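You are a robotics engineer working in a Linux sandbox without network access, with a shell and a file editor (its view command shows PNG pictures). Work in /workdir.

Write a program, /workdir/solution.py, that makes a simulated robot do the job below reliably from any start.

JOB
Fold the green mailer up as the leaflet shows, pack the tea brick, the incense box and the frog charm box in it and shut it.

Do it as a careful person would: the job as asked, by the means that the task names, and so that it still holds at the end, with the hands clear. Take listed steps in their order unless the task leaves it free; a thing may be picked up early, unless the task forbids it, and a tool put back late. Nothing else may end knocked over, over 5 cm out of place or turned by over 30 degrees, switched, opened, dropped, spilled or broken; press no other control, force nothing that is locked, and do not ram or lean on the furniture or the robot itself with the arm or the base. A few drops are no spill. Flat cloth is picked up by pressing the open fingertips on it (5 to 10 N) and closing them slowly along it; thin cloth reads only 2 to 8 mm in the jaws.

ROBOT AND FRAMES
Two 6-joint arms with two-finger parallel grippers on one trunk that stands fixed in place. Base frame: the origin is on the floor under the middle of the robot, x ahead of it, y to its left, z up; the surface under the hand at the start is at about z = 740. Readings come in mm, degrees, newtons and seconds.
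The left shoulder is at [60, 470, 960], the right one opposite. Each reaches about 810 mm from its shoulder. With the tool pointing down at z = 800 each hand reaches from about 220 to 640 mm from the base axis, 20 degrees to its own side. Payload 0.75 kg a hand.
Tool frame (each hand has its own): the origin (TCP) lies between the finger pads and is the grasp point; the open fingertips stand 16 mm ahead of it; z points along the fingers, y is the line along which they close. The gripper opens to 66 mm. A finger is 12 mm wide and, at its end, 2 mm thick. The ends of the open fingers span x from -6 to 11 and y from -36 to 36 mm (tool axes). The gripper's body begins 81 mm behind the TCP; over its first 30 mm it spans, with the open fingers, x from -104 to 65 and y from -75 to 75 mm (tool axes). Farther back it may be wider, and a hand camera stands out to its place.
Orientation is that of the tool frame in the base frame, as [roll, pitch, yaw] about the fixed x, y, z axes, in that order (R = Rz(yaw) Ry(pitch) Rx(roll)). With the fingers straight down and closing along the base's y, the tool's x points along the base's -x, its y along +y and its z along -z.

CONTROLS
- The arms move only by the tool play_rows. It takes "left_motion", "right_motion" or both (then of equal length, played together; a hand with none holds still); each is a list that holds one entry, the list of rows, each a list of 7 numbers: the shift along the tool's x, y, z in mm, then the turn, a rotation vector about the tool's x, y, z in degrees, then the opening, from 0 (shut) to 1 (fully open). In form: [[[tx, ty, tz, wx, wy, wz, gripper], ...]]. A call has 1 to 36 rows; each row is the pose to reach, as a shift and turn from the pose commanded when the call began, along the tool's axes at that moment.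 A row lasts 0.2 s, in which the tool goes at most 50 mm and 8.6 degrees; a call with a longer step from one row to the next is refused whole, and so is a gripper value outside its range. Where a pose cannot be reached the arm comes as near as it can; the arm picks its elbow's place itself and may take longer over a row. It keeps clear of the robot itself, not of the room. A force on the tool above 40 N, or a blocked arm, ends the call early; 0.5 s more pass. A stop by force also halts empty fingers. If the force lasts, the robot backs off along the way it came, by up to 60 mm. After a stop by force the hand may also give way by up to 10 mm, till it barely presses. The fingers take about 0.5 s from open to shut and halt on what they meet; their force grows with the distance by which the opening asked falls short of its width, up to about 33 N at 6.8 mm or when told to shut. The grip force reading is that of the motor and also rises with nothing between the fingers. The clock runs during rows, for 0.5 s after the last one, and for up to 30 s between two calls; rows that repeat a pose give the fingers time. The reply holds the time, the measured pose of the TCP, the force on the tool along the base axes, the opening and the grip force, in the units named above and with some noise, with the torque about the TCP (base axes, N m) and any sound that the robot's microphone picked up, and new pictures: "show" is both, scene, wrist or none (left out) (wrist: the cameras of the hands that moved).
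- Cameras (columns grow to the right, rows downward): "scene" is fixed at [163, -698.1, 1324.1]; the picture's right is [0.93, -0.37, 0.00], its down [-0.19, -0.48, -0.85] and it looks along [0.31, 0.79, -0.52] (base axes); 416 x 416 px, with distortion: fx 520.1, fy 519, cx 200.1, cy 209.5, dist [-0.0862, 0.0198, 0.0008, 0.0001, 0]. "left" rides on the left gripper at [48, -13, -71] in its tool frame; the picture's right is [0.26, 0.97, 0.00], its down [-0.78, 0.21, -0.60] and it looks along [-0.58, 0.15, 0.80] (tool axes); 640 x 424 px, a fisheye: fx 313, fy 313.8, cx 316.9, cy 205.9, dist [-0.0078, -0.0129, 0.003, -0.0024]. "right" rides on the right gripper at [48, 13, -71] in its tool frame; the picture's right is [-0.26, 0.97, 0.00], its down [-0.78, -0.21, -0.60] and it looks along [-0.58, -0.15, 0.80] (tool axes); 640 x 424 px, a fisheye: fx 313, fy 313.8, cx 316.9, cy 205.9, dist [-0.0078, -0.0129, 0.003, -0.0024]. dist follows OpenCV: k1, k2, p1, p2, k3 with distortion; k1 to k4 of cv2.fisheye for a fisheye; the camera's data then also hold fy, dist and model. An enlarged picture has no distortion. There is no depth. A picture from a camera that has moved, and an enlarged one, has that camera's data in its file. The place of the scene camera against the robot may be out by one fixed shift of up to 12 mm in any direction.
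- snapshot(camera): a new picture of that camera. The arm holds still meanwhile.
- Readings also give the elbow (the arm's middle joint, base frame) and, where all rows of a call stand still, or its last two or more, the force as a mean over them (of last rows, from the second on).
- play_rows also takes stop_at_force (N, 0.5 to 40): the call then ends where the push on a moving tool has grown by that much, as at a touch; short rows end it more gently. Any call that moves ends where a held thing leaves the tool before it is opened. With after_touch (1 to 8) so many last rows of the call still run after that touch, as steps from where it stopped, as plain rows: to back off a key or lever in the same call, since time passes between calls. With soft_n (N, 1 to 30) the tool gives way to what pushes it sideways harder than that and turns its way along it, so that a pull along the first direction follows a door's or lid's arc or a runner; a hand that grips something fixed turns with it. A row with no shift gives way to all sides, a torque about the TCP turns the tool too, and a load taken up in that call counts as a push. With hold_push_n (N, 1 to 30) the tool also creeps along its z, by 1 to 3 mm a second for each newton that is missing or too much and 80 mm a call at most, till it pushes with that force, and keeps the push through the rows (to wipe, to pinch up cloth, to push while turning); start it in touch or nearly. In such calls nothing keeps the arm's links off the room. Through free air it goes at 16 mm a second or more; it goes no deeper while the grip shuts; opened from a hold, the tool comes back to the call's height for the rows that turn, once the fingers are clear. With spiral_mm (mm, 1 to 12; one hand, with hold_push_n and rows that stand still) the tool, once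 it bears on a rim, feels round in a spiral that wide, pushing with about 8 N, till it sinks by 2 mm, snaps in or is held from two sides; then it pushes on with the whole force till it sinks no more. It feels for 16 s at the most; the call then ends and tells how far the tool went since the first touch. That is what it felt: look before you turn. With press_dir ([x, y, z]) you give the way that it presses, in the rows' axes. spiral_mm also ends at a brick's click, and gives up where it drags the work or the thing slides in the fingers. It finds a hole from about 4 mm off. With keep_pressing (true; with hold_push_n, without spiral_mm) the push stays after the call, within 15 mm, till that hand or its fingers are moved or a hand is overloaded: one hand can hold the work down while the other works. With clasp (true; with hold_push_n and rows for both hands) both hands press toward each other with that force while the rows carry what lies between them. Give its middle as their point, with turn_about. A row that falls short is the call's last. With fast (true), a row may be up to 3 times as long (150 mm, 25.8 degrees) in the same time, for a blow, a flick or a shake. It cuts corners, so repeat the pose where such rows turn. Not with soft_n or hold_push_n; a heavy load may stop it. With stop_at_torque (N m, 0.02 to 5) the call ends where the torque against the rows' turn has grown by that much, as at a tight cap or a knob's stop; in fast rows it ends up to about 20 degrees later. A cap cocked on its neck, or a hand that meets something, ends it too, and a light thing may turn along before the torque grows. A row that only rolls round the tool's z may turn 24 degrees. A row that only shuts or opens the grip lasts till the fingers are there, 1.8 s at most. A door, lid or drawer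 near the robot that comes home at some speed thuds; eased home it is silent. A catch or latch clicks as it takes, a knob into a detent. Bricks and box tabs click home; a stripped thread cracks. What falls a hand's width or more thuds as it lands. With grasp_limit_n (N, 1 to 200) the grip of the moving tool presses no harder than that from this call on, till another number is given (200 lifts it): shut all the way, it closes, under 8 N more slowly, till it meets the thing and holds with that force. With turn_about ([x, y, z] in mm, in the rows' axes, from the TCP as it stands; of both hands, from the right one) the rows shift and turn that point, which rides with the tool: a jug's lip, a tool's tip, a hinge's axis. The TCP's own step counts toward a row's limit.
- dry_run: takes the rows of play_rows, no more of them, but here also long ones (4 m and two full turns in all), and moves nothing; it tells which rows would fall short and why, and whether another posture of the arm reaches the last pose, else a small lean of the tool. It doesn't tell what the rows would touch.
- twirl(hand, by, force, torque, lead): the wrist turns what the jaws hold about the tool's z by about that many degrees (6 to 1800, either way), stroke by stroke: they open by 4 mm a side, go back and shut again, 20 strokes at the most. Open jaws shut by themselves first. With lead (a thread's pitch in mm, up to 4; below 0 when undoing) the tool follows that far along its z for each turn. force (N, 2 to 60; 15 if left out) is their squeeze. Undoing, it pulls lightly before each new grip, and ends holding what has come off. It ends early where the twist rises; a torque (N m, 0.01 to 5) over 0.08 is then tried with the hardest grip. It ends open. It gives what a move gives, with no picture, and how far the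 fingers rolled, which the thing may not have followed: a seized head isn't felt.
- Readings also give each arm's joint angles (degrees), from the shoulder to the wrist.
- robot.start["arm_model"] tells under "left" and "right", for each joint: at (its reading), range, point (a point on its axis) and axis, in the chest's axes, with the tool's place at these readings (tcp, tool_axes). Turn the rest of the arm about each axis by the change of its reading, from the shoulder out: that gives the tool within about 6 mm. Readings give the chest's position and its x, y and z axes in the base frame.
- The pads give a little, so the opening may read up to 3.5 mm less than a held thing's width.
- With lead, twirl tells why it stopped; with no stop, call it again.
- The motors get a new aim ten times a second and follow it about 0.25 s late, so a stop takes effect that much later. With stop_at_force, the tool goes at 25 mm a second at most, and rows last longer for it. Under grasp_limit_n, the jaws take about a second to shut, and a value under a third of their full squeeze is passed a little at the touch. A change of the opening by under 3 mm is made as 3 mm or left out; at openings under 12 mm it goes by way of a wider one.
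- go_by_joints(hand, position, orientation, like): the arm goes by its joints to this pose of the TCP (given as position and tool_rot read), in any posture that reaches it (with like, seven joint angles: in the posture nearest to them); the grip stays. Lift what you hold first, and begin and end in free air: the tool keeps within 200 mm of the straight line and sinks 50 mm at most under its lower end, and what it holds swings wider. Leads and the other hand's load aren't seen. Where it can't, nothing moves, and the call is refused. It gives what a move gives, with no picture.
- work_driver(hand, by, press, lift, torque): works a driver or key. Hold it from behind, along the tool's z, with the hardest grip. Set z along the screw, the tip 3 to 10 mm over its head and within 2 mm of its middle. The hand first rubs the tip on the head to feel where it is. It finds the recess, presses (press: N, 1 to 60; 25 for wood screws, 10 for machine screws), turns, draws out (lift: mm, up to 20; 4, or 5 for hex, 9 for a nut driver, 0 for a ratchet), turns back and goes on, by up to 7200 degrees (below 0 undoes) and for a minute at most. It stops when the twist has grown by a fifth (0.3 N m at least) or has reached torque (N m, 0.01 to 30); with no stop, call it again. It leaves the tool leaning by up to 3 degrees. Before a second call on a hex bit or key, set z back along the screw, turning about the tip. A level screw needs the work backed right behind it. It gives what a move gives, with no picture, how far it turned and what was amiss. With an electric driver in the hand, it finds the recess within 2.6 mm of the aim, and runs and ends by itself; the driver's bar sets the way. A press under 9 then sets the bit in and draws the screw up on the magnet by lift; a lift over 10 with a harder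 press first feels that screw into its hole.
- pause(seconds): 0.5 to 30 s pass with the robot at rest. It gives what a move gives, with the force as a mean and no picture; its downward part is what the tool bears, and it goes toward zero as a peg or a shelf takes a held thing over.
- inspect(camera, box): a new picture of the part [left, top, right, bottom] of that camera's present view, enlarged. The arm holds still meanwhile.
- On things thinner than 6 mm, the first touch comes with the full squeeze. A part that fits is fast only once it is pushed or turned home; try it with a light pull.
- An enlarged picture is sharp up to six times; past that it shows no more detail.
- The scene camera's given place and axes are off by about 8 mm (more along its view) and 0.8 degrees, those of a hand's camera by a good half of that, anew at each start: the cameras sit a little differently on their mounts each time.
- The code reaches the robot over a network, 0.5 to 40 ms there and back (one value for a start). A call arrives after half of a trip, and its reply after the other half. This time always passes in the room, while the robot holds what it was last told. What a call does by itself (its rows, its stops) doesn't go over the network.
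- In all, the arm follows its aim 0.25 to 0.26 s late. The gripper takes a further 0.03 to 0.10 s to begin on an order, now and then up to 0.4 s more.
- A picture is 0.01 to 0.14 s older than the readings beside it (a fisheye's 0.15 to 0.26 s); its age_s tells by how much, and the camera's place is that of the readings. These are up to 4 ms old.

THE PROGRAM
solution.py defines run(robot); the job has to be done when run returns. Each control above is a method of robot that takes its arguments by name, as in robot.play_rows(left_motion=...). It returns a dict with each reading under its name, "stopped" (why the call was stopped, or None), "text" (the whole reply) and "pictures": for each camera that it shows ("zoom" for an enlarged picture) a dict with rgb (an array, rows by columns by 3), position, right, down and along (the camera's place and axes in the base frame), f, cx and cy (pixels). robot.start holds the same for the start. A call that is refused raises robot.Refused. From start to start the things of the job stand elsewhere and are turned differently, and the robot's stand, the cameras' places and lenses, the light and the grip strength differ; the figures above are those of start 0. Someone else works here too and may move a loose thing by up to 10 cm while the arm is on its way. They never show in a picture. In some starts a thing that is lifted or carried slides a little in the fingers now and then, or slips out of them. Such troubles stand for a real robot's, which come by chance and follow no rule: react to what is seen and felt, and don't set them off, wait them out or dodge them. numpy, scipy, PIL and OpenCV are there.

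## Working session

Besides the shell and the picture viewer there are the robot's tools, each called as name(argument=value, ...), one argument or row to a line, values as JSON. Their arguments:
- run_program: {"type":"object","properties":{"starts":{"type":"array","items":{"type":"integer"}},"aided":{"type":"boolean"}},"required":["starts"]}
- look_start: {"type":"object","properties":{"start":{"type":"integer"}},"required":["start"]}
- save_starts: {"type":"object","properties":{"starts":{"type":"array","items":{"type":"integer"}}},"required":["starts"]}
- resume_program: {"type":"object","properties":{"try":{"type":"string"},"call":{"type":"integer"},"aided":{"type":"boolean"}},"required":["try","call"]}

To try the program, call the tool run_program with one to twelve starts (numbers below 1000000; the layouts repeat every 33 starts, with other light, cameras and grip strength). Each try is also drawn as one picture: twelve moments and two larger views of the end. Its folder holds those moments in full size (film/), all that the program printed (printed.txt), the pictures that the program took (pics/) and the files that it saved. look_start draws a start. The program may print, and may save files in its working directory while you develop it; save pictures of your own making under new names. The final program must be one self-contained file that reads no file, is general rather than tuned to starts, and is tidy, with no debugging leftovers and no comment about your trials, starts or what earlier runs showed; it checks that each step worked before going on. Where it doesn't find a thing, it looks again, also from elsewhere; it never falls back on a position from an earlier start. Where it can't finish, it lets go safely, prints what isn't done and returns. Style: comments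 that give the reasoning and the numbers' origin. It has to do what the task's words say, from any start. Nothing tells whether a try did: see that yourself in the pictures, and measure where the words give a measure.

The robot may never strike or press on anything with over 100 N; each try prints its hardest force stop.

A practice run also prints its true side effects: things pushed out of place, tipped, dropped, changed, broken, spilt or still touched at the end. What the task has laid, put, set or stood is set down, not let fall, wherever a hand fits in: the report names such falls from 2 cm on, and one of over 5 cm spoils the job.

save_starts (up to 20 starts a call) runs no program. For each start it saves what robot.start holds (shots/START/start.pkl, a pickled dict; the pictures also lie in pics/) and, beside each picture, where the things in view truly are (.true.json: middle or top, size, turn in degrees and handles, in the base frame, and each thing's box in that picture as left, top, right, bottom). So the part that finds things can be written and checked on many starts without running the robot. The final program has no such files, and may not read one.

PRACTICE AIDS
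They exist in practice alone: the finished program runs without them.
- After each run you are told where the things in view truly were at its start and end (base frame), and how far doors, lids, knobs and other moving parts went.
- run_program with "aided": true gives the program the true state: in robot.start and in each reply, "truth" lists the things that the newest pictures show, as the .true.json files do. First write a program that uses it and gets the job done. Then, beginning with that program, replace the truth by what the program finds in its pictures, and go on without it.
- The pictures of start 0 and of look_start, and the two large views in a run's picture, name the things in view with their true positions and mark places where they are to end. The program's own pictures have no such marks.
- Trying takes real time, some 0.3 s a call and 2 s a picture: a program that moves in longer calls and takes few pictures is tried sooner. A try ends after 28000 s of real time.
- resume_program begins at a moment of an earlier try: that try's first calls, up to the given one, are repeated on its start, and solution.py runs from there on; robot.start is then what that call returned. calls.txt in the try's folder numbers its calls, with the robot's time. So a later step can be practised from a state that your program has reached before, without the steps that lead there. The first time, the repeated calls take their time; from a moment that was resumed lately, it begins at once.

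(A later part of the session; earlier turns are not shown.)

```bash
cd /workdir; export OMP_NUM_THREADS=1; cat > dev/rolls2.py <<'E'
import sys,pickle,re
for d in sys.argv[1:]:
    ns=[int(l.split()[0]) for l in open(d+'/trace.txt') if l.split()[1]=='rolled' and 'at -1' in l and ' 6' in l[:30]]
    cl=[int(l.split()[0]) for l in open(d+'/trace.txt') if 'click' in l]
    L={e['n']:e for e in pickle.load(open(d+'/log.pkl','rb'))}
    def g(n,k): return next((t['now'] for t in L[n].get('truth') or [] if t['name']=='green mailer '+k),None)
    for n in ns:
        if L[n]['side']>0: print('front',g(n-1,'front wall'),g(n,'front wall'),g(n+2,'front wall'),'back',g(n,'back wall'),'T',g(n,'left wall top'),'click' if any(n<c<n+7 for c in cl) else 'FAIL',d[5:])
E
python3 dev/rolls2.py runs/104_start* runs/108_start* runs/109_start* | sort -k4
```

```text
front 89.8 89.5 88.8 back 83.7 T 83.4 click 109_start35
front 89.5 89.4 89.5 back 82.3 T 82.0 click 104_start44
front 90.7 89.5 89.6 back 82.7 T 84.1 click 109_start38
front 90.7 90.2 89.9 back 83.2 T 83.2 click 109_start41
front 90.0 90.0 89.9 back 83.7 T 85.5 click 108_start57
front 90.3 90.1 90.2 back 84.0 T 92.2 click 109_start43
front 90.5 90.3 90.4 back 84.8 T 82.2 click 104_start34
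front 91.0 90.8 90.8 back 84.1 T 85.3 click 109_start33
front 91.3 91.2 91.0 back 82.8 T 70.0 click 109_start47
front 91.0 90.9 91.1 back 83.1 T 88.7 click 104_start36
front 91.6 91.3 91.1 back 83.2 T 64.3 click 108_start59
front 91.6 91.3 91.1 back 83.2 T 66.1 click 104_start48
front 91.5 90.7 91.1 back 83.5 T 68.6 click 108_start55
front 90.9 90.9 91.1 back 83.5 T 83.7 click 108_start63
front 91.1 91.1 91.1 back 83.6 T 82.0 click 104_start42
front 91.3 91.3 91.1 back 84.1 T 65.6 click 104_start40
front 91.5 91.3 91.1 back 84.4 T 66.3 click 104_start46
front 91.5 91.3 91.2 back 82.4 T 65.4 click 108_start61
front 92.7 91.3 91.2 back 83.2 T 63.6 FAIL 108_start55
front 92.2 91.3 91.2 back 83.3 T 63.4 click 104_start39
front 92.0 91.3 91.2 back 83.4 T 63.7 FAIL 109_start37
front 91.5 91.3 91.2 back 83.8 T 63.0 FAIL 109_start45
front 91.3 91.3 91.2 back 83.9 T 66.0 FAIL 109_start47
front 91.3 91.3 91.2 back 84.0 T 66.9 FAIL 104_start48
front 91.5 91.3 91.2 back 84.1 T 63.4 FAIL 109_start37
front 91.7 91.3 91.3 back 83.4 T 63.6 FAIL 108_start59
front 92.2 91.3 91.3 back 83.8 T 63.9 FAIL 108_start59
front 91.6 91.3 91.3 back 84.3 T 64.0 FAIL 109_start45
front 92.1 91.3 91.3 back 84.3 T 64.3 FAIL 109_start45
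```

```bash
cd /workdir; export OMP_NUM_THREADS=1; cat > tmp/e.py <<'E'
exec(open('/workdir/dev/ed.py').read())
rep('g_fold.py','''        """The other hand pinches the front wall, stands it upright and bears down on it, which holds the whole box."""''',
'''        """The other hand pinches the front wall, stands it up and bears down on it, which holds the whole box. The
        wall is kept 2 degrees short of upright: at 1 degree past, it jams the strip that tops a side wall."""''')
rep('g_fold.py','steps(first, 91, 3)','steps(first, 88, 3)')
rep('g_fold.py',"self.expect({'front': 91})","self.expect({'front': 88})")
E
python3 tmp/e.py; cat > dev/retry.py <<'E'
import sys,re
for d in sys.argv[1:]:
    out=[]; prev=None
    for l in open(d+'/trace.txt'):
        w=l.split()
        if w[1]=='TROUBLE':
            t=re.sub(r"\s*\[.*","",l.split('TROUBLE')[1].strip())[9:70]+' @'+','.join(re.findall(r"'(\w+):\d+",l)[:2])
            if t!=prev: out.append(f'{w[0]} T:{t}')
            prev=t
        m=re.search(r'# (.*) (-?1) stage (\d) \[(.*)\]',l)
        if m:
            k=int(m[3]); tr=eval('['+m[4]+']')
            if k<len(tr) and tr[k]>0 and 'sliding' not in m[1]: out.append(f'{w[0]} again {m[1][:28]} {m[2]} s{k} #{tr[k]}')
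    print(d[5:],*out,sep='\n   ')
E
python3 dev/retry.py runs/109_start* runs/108_start{49,55,57,59,61,63} | grep -v 'shutting'
```

```text
109_start33
   141 again lifting the front wall -1 s0 #1
109_start35
109_start37
   121 again lifting the front wall 1 s0 #1
   416 again raising the side walls and r 1 s2 #1
   449 again raising the side walls and r 1 s2 #2
   462 again raising the side walls and r 1 s2 #3
   475 again raising the side walls and r 1 s2 #4
   475 T:raising the side walls and rolling them in') @trial,make_sides
109_start38
109_start41
   147 again lifting the front wall 1 s0 #1
   331 T:the right hand cannot make its stroke') @stand_back_wall,push_over
   336 again standing the back wall up -1 s0 #1
109_start43
   131 again lifting the front wall 1 s0 #1
109_start45
   166 again raising the back wall -1 s0 #1
   325 T:a move was cut short: stopped in row 8 (right hand): the forc @fold_ear,go
   335 again folding the ears in -1 s0 #1
   455 again raising the side walls and r 1 s2 #1
   461 T:the mailer lies out of reach') @slide
   480 again raising the side walls and r 1 s2 #2
   523 again raising the side walls and r 1 s2 #3
   578 again raising the side walls and r 1 s2 #4
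   578 T:raising the side walls and rolling them in') @trial,make_sides
109_start47
   406 again raising the side walls and r 1 s2 #1
   441 again raising the side walls and r 1 s2 #2
108_start49
   612 again folding the wings 1 s0 #1
108_start55
   167 again lifting the front wall -1 s0 #1
   461 again raising the side walls and r 1 s2 #1
   474 again raising the side walls and r 1 s2 #2
108_start57
   288 T:the right hand cannot make its stroke') @stand_back_wall,push_over
   294 again standing the back wall up -1 s0 #1
108_start59
   259 T:a move was cut short: stopped in row 36 (left hand): the forc @fold_ear,go
   272 again folding the ears in 1 s0 #1
   435 again raising the side walls and r 1 s2 #1
   441 T:the mailer lies out of reach') @slide
   492 again raising the side walls and r 1 s2 #2
   680 T:the frog charm box is not to be seen') @trial,pack
108_start61
108_start63
   251 again folding the ears in 1 s0 #1
```

```bash
cd /workdir; grep -v 'press \[' runs/109_start45/trace.txt | awk '$1>=308 && $1<=350' | cut -c1-200; echo; grep -v 'press \[' runs/108_start59/trace.txt | awk '$1>=243 && $1<=260' | cut -c1-200;  cat dev/hold.py | cut -c1-200; grep -h ' in at' runs/10[489]_start*/trace.txt | awk '{print $8,$9,$10,"F",$12,$13,$14}' | sort -k5,5n | awk 'NR%4==1'
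```

```text
309    in at 46 54 16 miss -1.8 0.9 -2.6 F -1 1 1 gap 0.0 | oF -0 1 20 | m 407.0 -9.0 3.3 0.0 BE-=172
312 look 1 0 mis 0 d -0.1 0.0 0.0 BE-=91
312 # folding the ears in -1 stage 1 [1] m 413 0 4 BE-=92
312 # folding the ears in -1 stage 0 [0] m 413 0 4 
312      choose (180, 0, (40, 25), (0, 15, 35)) 25.9
314      pin [   0. -125.    3.] [ 0.   0.2 -1. ] 18.1
319 look 1 0 mis 0 d 0.3 0.0 -0.2
323 ! ['stopped in row 8 (right hand): the force on the tool passed its limit at 50 N (the readings are from after the stop); the commanded pose is now the measured one']
325 TROUBLE Trouble('a move was cut short: stopped in row 8 (right hand): the force on the tool passed its limit at 50 N (the readings are from after the stop); the commanded pose is now the measured 
335 look 2 0 mis 0 d -0.1 -0.7 -0.4
335 # folding the ears in -1 stage 0 [1] m 425 9 7 front=70
335 # sliding the mailer into place -1 stage 0 [0] m 425 9 7 
335      slide [  0. 175.   4.] [ 0.  0. -1.]
336      slide [   0. -175.    4.] [ 0.  0. -1.]
340    slid at -10 169 3 miss -0.7 0.5 -1.3 F 3 5 12 gap 0.0 | oF 9 2 11 | m 394.0 -9.3 0.0 0.0 
345 look 2 0 mis 0 d -0.1 -0.5 -0.2
345 # sliding the mailer into place 1 stage 1 [1] m 400 -1 1 back=68
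345      choose (210, 0, (40, 25), (0, 15, 35)) 26.1
345      pin [   0. -125.    3.] [ 0.   0.2 -1. ] 19.6
350 look 1 0 mis 0 d 0.9 0.6 -0.2

243 look 1 0 mis 0 d 1.4 0.0 -0.6 back=68 BE+=89
243 # folding the ears in 1 stage 1 [1] m 405 -1 3 BE+=90
243 # folding the ears in 1 stage 0 [0] m 405 -1 3 
243      choose (210, 0, (40, 25), (0, 15, 35)) 25.5
245      pin [  6. -40.   3.] [-0.   0.6 -0.8] 12.5
253 look 1 0 mis 0 d 1.7 0.3 -0.4
257 ! ['stopped in row 36 (left hand): the force on the tool passed its limit at 40 N (the readings are from after the stop); the commanded pose is now the measured one']
259 TROUBLE Trouble('a move was cut short: stopped in row 36 (left hand): the force on the tool passed its limit at 40 N (the readings are from after the stop); the commanded pose is now the measured 
# hold.py run_start n0 n1 side : the hand's tip in the true mailer frame
exec(open('/workdir/dev/ds.py').read())
d,n0,n1,k=sys.argv[1],int(sys.argv[2]),int(sys.argv[3]),int(sys.argv[4])
L=pickle.load(open(f'/workdir/runs/{d}/log.pkl','rb'))
class R: start=L[0] if 'arm_model' in L[0] else pickle.load(open('/workdir/shots/14/start.pkl','rb'))
b=Dev(R); b.T={}
for e in L:
    for t in e.get('truth') or []: b.T[t['name'].replace('green mailer ','')]=dict(t,n=e['n'])
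    if n0<=e['n']<=n1 and e['control']!='snapshot':
        b.off=e['off']; b.n=e['n']; b.mailer=Mailer(*e['mailer']); b.mailer=b.truth(); a=b.arms[k]; a.__dict__.update(e['arm'][k]); w=b.where(a); F=rz(b.mailer.yaw).T@e.get(a.name+'_wrist_force',NONE)
        print(e['n'],e['control'][:4],'tip',fm(w.at,1),'aim',fm(b.aim(a).at,1),'z',fm(w.axes[:,2],2),'y',fm(w.axes[:,1],2),'gap',a.gap,'F',fm(F),'m',fm((b.mailer.x,b.mailer.y,b.mailer.yaw),1),'tilt',b
-3.3 0.7 -1.6 F -5 3 0
-1.9 1.1 -1.2 F -3 1 1
-3.5 0.2 -2.8 F -3 1 0
-1.0 0.7 -1.0 F -2 0 0
-2.4 0.4 -2.2 F -2 2 1
-3.1 0.9 -2.4 F -2 1 -0
-0.7 0.9 -1.9 F -1 0 -1
-1.8 0.3 -2.0 F -1 1 -1
-2.2 1.0 -2.7 F -1 1 -0
-2.6 0.7 -2.1 F -1 1 -1
2.0 1.6 0.3 F -1 1 -0
2.8 2.5 0.8 F -1 1 -0
-2.8 -0.3 -1.9 F 0 -1 -1
2.1 0.4 0.9 F -0 2 -1
3.0 0.5 0.8 F -0 2 1
-0.9 0.7 -1.7 F 1 -1 -1
2.5 0.0 0.5 F 1 -0 -0
1.5 0.8 0.7 F 2 -0 -1
2.7 1.2 0.6 F 2 -1 1
3.4 1.6 0.1 F 2 -1 -1
2.7 -0.1 1.6 F 3 -2 0
2.0 -0.2 -0.2 F 4 -2 -0
3.6 0.9 0.3 F 4 -2 -0
```

```bash
cd /workdir; export OMP_NUM_THREADS=1; python3 dev/hold.py 109_start45 319 325 -1 | cut -c1-220;python3 dev/hold.py 109_start45 319 325 1 | cut -c1-220; python3 dev/tru.py 109_start45:319:325 108_start59:253:259;  python3 dev/hold.py 108_start59 253 258 1 | cut -c1-220; python3 dev/hold.py 108_start59 253 258 -1 | cut -c1-220; ls runs/109_start45/pics | head -3; sed -n '320,326p' runs/109_start45/calls.txt | cut -c1-200
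```

```text
320 play tip -19.8 -218.0 121.1 aim -21.0 -217.8 119.2 z 0.46 0.28 -0.84 y -0.82 0.51 -0.28 gap 43.8 F 2 1 0 m 413.6 0.3 4.3 tilt 0 front=73 back=66 tuck=7 FE+=91 BE+=92 FE-=-11 BE-=92
321 go_b tip -96.3 -69.1 157.0 aim -21.0 -217.8 119.2 z 0.36 0.73 -0.58 y -0.20 -0.55 -0.81 gap 43.8 F 1 1 2 m 413.6 0.3 4.3 tilt 0 
322 play tip -79.9 -148.8 67.4 aim -79.0 -148.5 67.0 z -0.00 0.64 -0.77 y -0.00 -0.77 -0.64 gap 0.0 F -4 -1 0 m 413.5 0.4 4.2 tilt 0 
323 play tip -92.0 -128.1 40.7 aim -62.3 -58.5 18.8 z 0.05 0.64 -0.76 y -0.04 -0.76 -0.65 gap 0.0 F 3 3 -1 m 425.1 9.5 6.9 tilt 0 
324 go_b tip -92.2 -128.1 40.4 aim -62.3 -57.9 18.8 z 0.05 0.64 -0.76 y -0.04 -0.76 -0.64 gap 0.0 F 3 2 -2 m 424.9 9.2 7.2 tilt 0 
325 go_b tip -92.5 -128.8 40.0 aim -92.1 -128.5 40.4 z 0.05 0.64 -0.77 y -0.04 -0.77 -0.64 gap 0.0 F -2 -1 -1 m 424.9 9.5 7.1 tilt 0 
320 play tip 1.3 124.8 3.7 aim 1.0 124.5 4.5 z 0.00 -0.21 -0.98 y 0.87 0.49 -0.10 gap 0.0 F 0 -1 16 m 413.6 0.3 4.3 tilt 0 front=73 back=66 tuck=7 FE+=91 BE+=92 FE-=-11 BE-=92
321 go_b tip 1.3 124.8 3.7 aim 1.0 124.5 4.5 z 0.00 -0.21 -0.98 y 0.87 0.49 -0.10 gap 0.0 F 0 -2 16 m 413.6 0.3 4.3 tilt 0 
322 play tip 1.1 124.9 3.8 aim 0.9 124.4 4.5 z 0.00 -0.21 -0.98 y 0.87 0.49 -0.10 gap 0.0 F 2 -2 16 m 413.5 0.4 4.2 tilt 0 
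323 play tip -0.1 123.3 4.0 aim -6.1 116.5 4.5 z -0.00 -0.20 -0.98 y 0.89 0.46 -0.10 gap 0.0 F 3 -1 2 m 425.1 9.5 6.9 tilt 0 
324 go_b tip 0.4 123.4 3.9 aim 0.9 123.6 4.0 z -0.00 -0.20 -0.98 y 0.89 0.45 -0.10 gap 0.0 F 0 -0 1 m 424.9 9.2 7.2 tilt 0 
325 go_b tip -0.1 123.3 4.1 aim 0.7 123.4 4.0 z -0.00 -0.20 -0.98 y 0.89 0.45 -0.10 gap 0.0 F -1 0 -1 m 424.9 9.5 7.1 tilt 0 
109_start45:319:325
  319 front=72.8 back=66.5 lid=0.3 FE-=? BE-=91.5 S-=? T-=? I-=? W-=0.1
  320 front=72.8 back=66.5 lid=? FE-=-10.7 BE-=? S-=? T-=-0.1 I-=0.1 W-=?
  321 front=72.8 back=66.5 lid=0.3 FE-=-10.7 BE-=91.5 S-=? T-=? I-=? W-=?
  322 front=? back=66.5 lid=? FE-=-10.7 BE-=? S-=0.0 T-=-0.1 I-=0.1 W-=?
  323 front=? back=67.2 lid=? FE-=-10.1 BE-=? S-=0.0 T-=-0.1 I-=0.1 W-=?
  324 front=? back=67.2 lid=? FE-=-10.1 BE-=? S-=0.0 T-=-0.1 I-=0.1 W-=?
  325 front=? back=67.2 lid=? FE-=-10.1 BE-=? S-=0.0 T-=-0.1 I-=0.1 W-=?
108_start59:253:259
  253 front=86.5 back=68.4 lid=0.1 FE+=-12.7 BE+=89.8 S+=? T+=? I+=? W+=?
  254 front=86.5 back=68.4 lid=0.1 FE+=-12.7 BE+=89.8 S+=? T+=? I+=? W+=?
  255 front=86.5 back=68.4 lid=? FE+=-12.7 BE+=89.8 S+=? T+=0.0 I+=0.1 W+=0.1
  256 front=86.5 back=68.4 lid=? FE+=-12.7 BE+=? S+=-0.0 T+=0.0 I+=0.1 W+=?
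  257 front=112.4 back=71.2 lid=? FE+=21.5 BE+=89.8 S+=-7.5 T+=5.4 I+=0.1 W+=?
  258 front=112.3 back=71.2 lid=? FE+=21.2 BE+=89.8 S+=-7.3 T+=5.1 I+=0.2 W+=?
  259 front=101.9 back=71.1 lid=? FE+=4.2 BE+=89.8 S+=0.3 T+=0.4 I+=0.3 W+=?
254 play tip 151.3 327.1 225.1 aim 151.4 327.5 224.3 z 0.76 -0.11 -0.63 y 0.58 0.56 0.59 gap 17.2 F 1 -1 -1 m 402.9 -1.6 3.2 tilt 0 front=86 back=68 tuck=7 FE+=-13 BE+=90 FE-=-13 BE-=-13
255 go_b tip 19.4 166.3 113.4 aim 151.4 327.5 224.3 z 0.32 -0.62 -0.72 y 0.66 -0.39 0.64 gap 17.2 F 0 0 1 m 402.9 -1.6 3.2 tilt 0 
256 play tip -72.5 146.9 75.0 aim -72.7 148.1 73.1 z 0.00 -0.64 -0.76 y 0.49 -0.66 0.56 gap 0.0 F 1 0 0 m 403.0 -1.5 3.0 tilt 0 
257 play tip -48.3 85.3 27.5 aim -68.0 52.6 18.8 z -0.19 -0.46 -0.87 y 0.22 -0.88 0.41 gap 0.0 F 1 2 4 m 418.1 -8.4 -4.4 tilt 2 front=112 back=71 FE+=22 S+=-8 T+=5 S-=2
258 go_b tip -48.5 85.3 27.4 aim -48.5 85.3 27.5 z -0.19 -0.46 -0.87 y 0.22 -0.88 0.42 gap 0.0 F -2 3 -0 m 418.3 -8.4 -4.4 tilt 2 
254 play tip 7.0 -39.9 1.7 aim 7.2 -39.0 3.5 z 0.01 0.56 -0.83 y 0.01 -0.83 -0.56 gap 0.0 F 1 2 22 m 402.9 -1.6 3.2 tilt 0 front=86 back=68 tuck=7 FE+=-13 BE+=90 FE-=-13 BE-=-13
255 go_b tip 7.0 -39.9 1.7 aim 7.2 -39.0 3.5 z 0.01 0.56 -0.83 y 0.01 -0.83 -0.56 gap 0.0 F 3 2 22 m 402.9 -1.6 3.2 tilt 0 
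256 play tip 7.0 -40.0 1.7 aim 7.2 -39.1 3.5 z 0.01 0.56 -0.83 y 0.01 -0.83 -0.56 gap 0.0 F 1 2 22 m 403.0 -1.5 3.0 tilt 0 
257 play tip 6.7 -40.2 3.6 aim -3.4 -32.2 3.5 z -0.05 0.55 -0.83 y 0.10 -0.83 -0.55 gap 0.0 F -3 -5 7 m 418.1 -8.4 -4.4 tilt 2 front=112 back=71 FE+=22 S+=-8 T+=5 S-=2
258 go_b tip 6.5 -40.2 3.8 aim -3.6 -32.2 3.5 z -0.05 0.55 -0.83 y 0.10 -0.83 -0.55 gap 0.0 F -2 -3 5 m 418.3 -8.4 -4.4 tilt 2 
000_left.json
000_left.png
000_right.json
320 908.2 s play_rows
321 909.8 s go_by_joints
322 914.3 s play_rows
323 916.2 s play_rows
324 917.0 s go_by_joints
325 917.7 s go_by_joints
326 919.0 s play_rows
```

```bash
cd /workdir; export OMP_NUM_THREADS=1; cat > tmp/e.py <<'E'
exec(open('/workdir/dev/ed.py').read())
rep('g_fold.py','''            return [poses[0].moved(-60 * poses[0].axes[:, 2]), *poses], leave + [leave[-1].moved(vec(0, 40, 40))]
''','''            start = poses[0].moved(OUT * way * X)  # well behind the ear, or the finger's flank would catch its edge
            return [start.moved(-60 * start.axes[:, 2]), start, *poses], leave + [leave[-1].moved(vec(0, 40, 40))]
''')
E
python3 tmp/e.py; cat > tmp/ear.py <<'E'
import sys; sys.argv=['dry.py']
s=open('/workdir/src/dry.py').read(); exec(s[:s.index('Ms=eval')]); M=None; V=0
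class Stop(Exception): pass
class D(Dry):
    def prepare(s,strokes,points,shapes=(),without=PANELS,force=24,pinned=None):
        cloud=s.standing(without); sc={k:min(s.clearance(s.own,sum(p,[]),cloud),32) for k,p in strokes.items()}; k=max(sc,key=sc.get); a,b,c=strokes[k][0][:3]
        ear=np.vstack([fill(PANELS[without[-1]][3],2)@s.placed(without[-1])[0].T+s.placed(without[-1])[1]])@s.frame.T+s.mailer.origin
        d=[hand_distance(*s.to_base(a.moved(t*(b.at-a.at))),0,ear) for t in np.linspace(0,1,20)]
        print(f'{sc[k]:.0f}/{min(d):.1f}',end='  '); raise Stop
for OUT in (0,8,14):
  for wall,angs in(('front',(73,86)),('back',(68,80))):
    print(OUT,wall,end=': ')
    for ang in angs:
      for e in(-13,-2):
        b=D(22); b.mailer=Mailer(400,0,2,{'front':80,'back':70,wall:ang,(wall+' ear',1):e,'tuck':7}); b.face(1)
        try: b.fold_ear(wall,170)
        except Stop: pass
    print()
E
python3 tmp/ear.py
```

```text
0 front: 29/0.0  29/0.0  29/0.0  29/2.1  
0 back: 17/0.0  17/6.5  15/4.0  15/10.5  
8 front: 29/0.0  29/5.1  29/3.2  29/9.4  
8 back: 17/7.0  17/14.2  15/11.5  15/18.2  
14 front: 29/3.9  29/10.2  29/8.6  29/15.0  
14 back: 17/12.7  17/20.0  15/13.7  15/21.0  
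```

```bash
cd /workdir/src; sed -i 's/moved(OUT \* way/moved(15 * way/' g_fold.py; export OMP_NUM_THREADS=1; V=0 L=17,29 python3 dry.py t1.py | grep -v aside; ./mk.sh t1.py; cp -r ../src ../dev/src_110
```

```text
layout 17  ok cpu 45 sim 1613 calls 484
layout 29  ok cpu 43 sim 1577 calls 472
```

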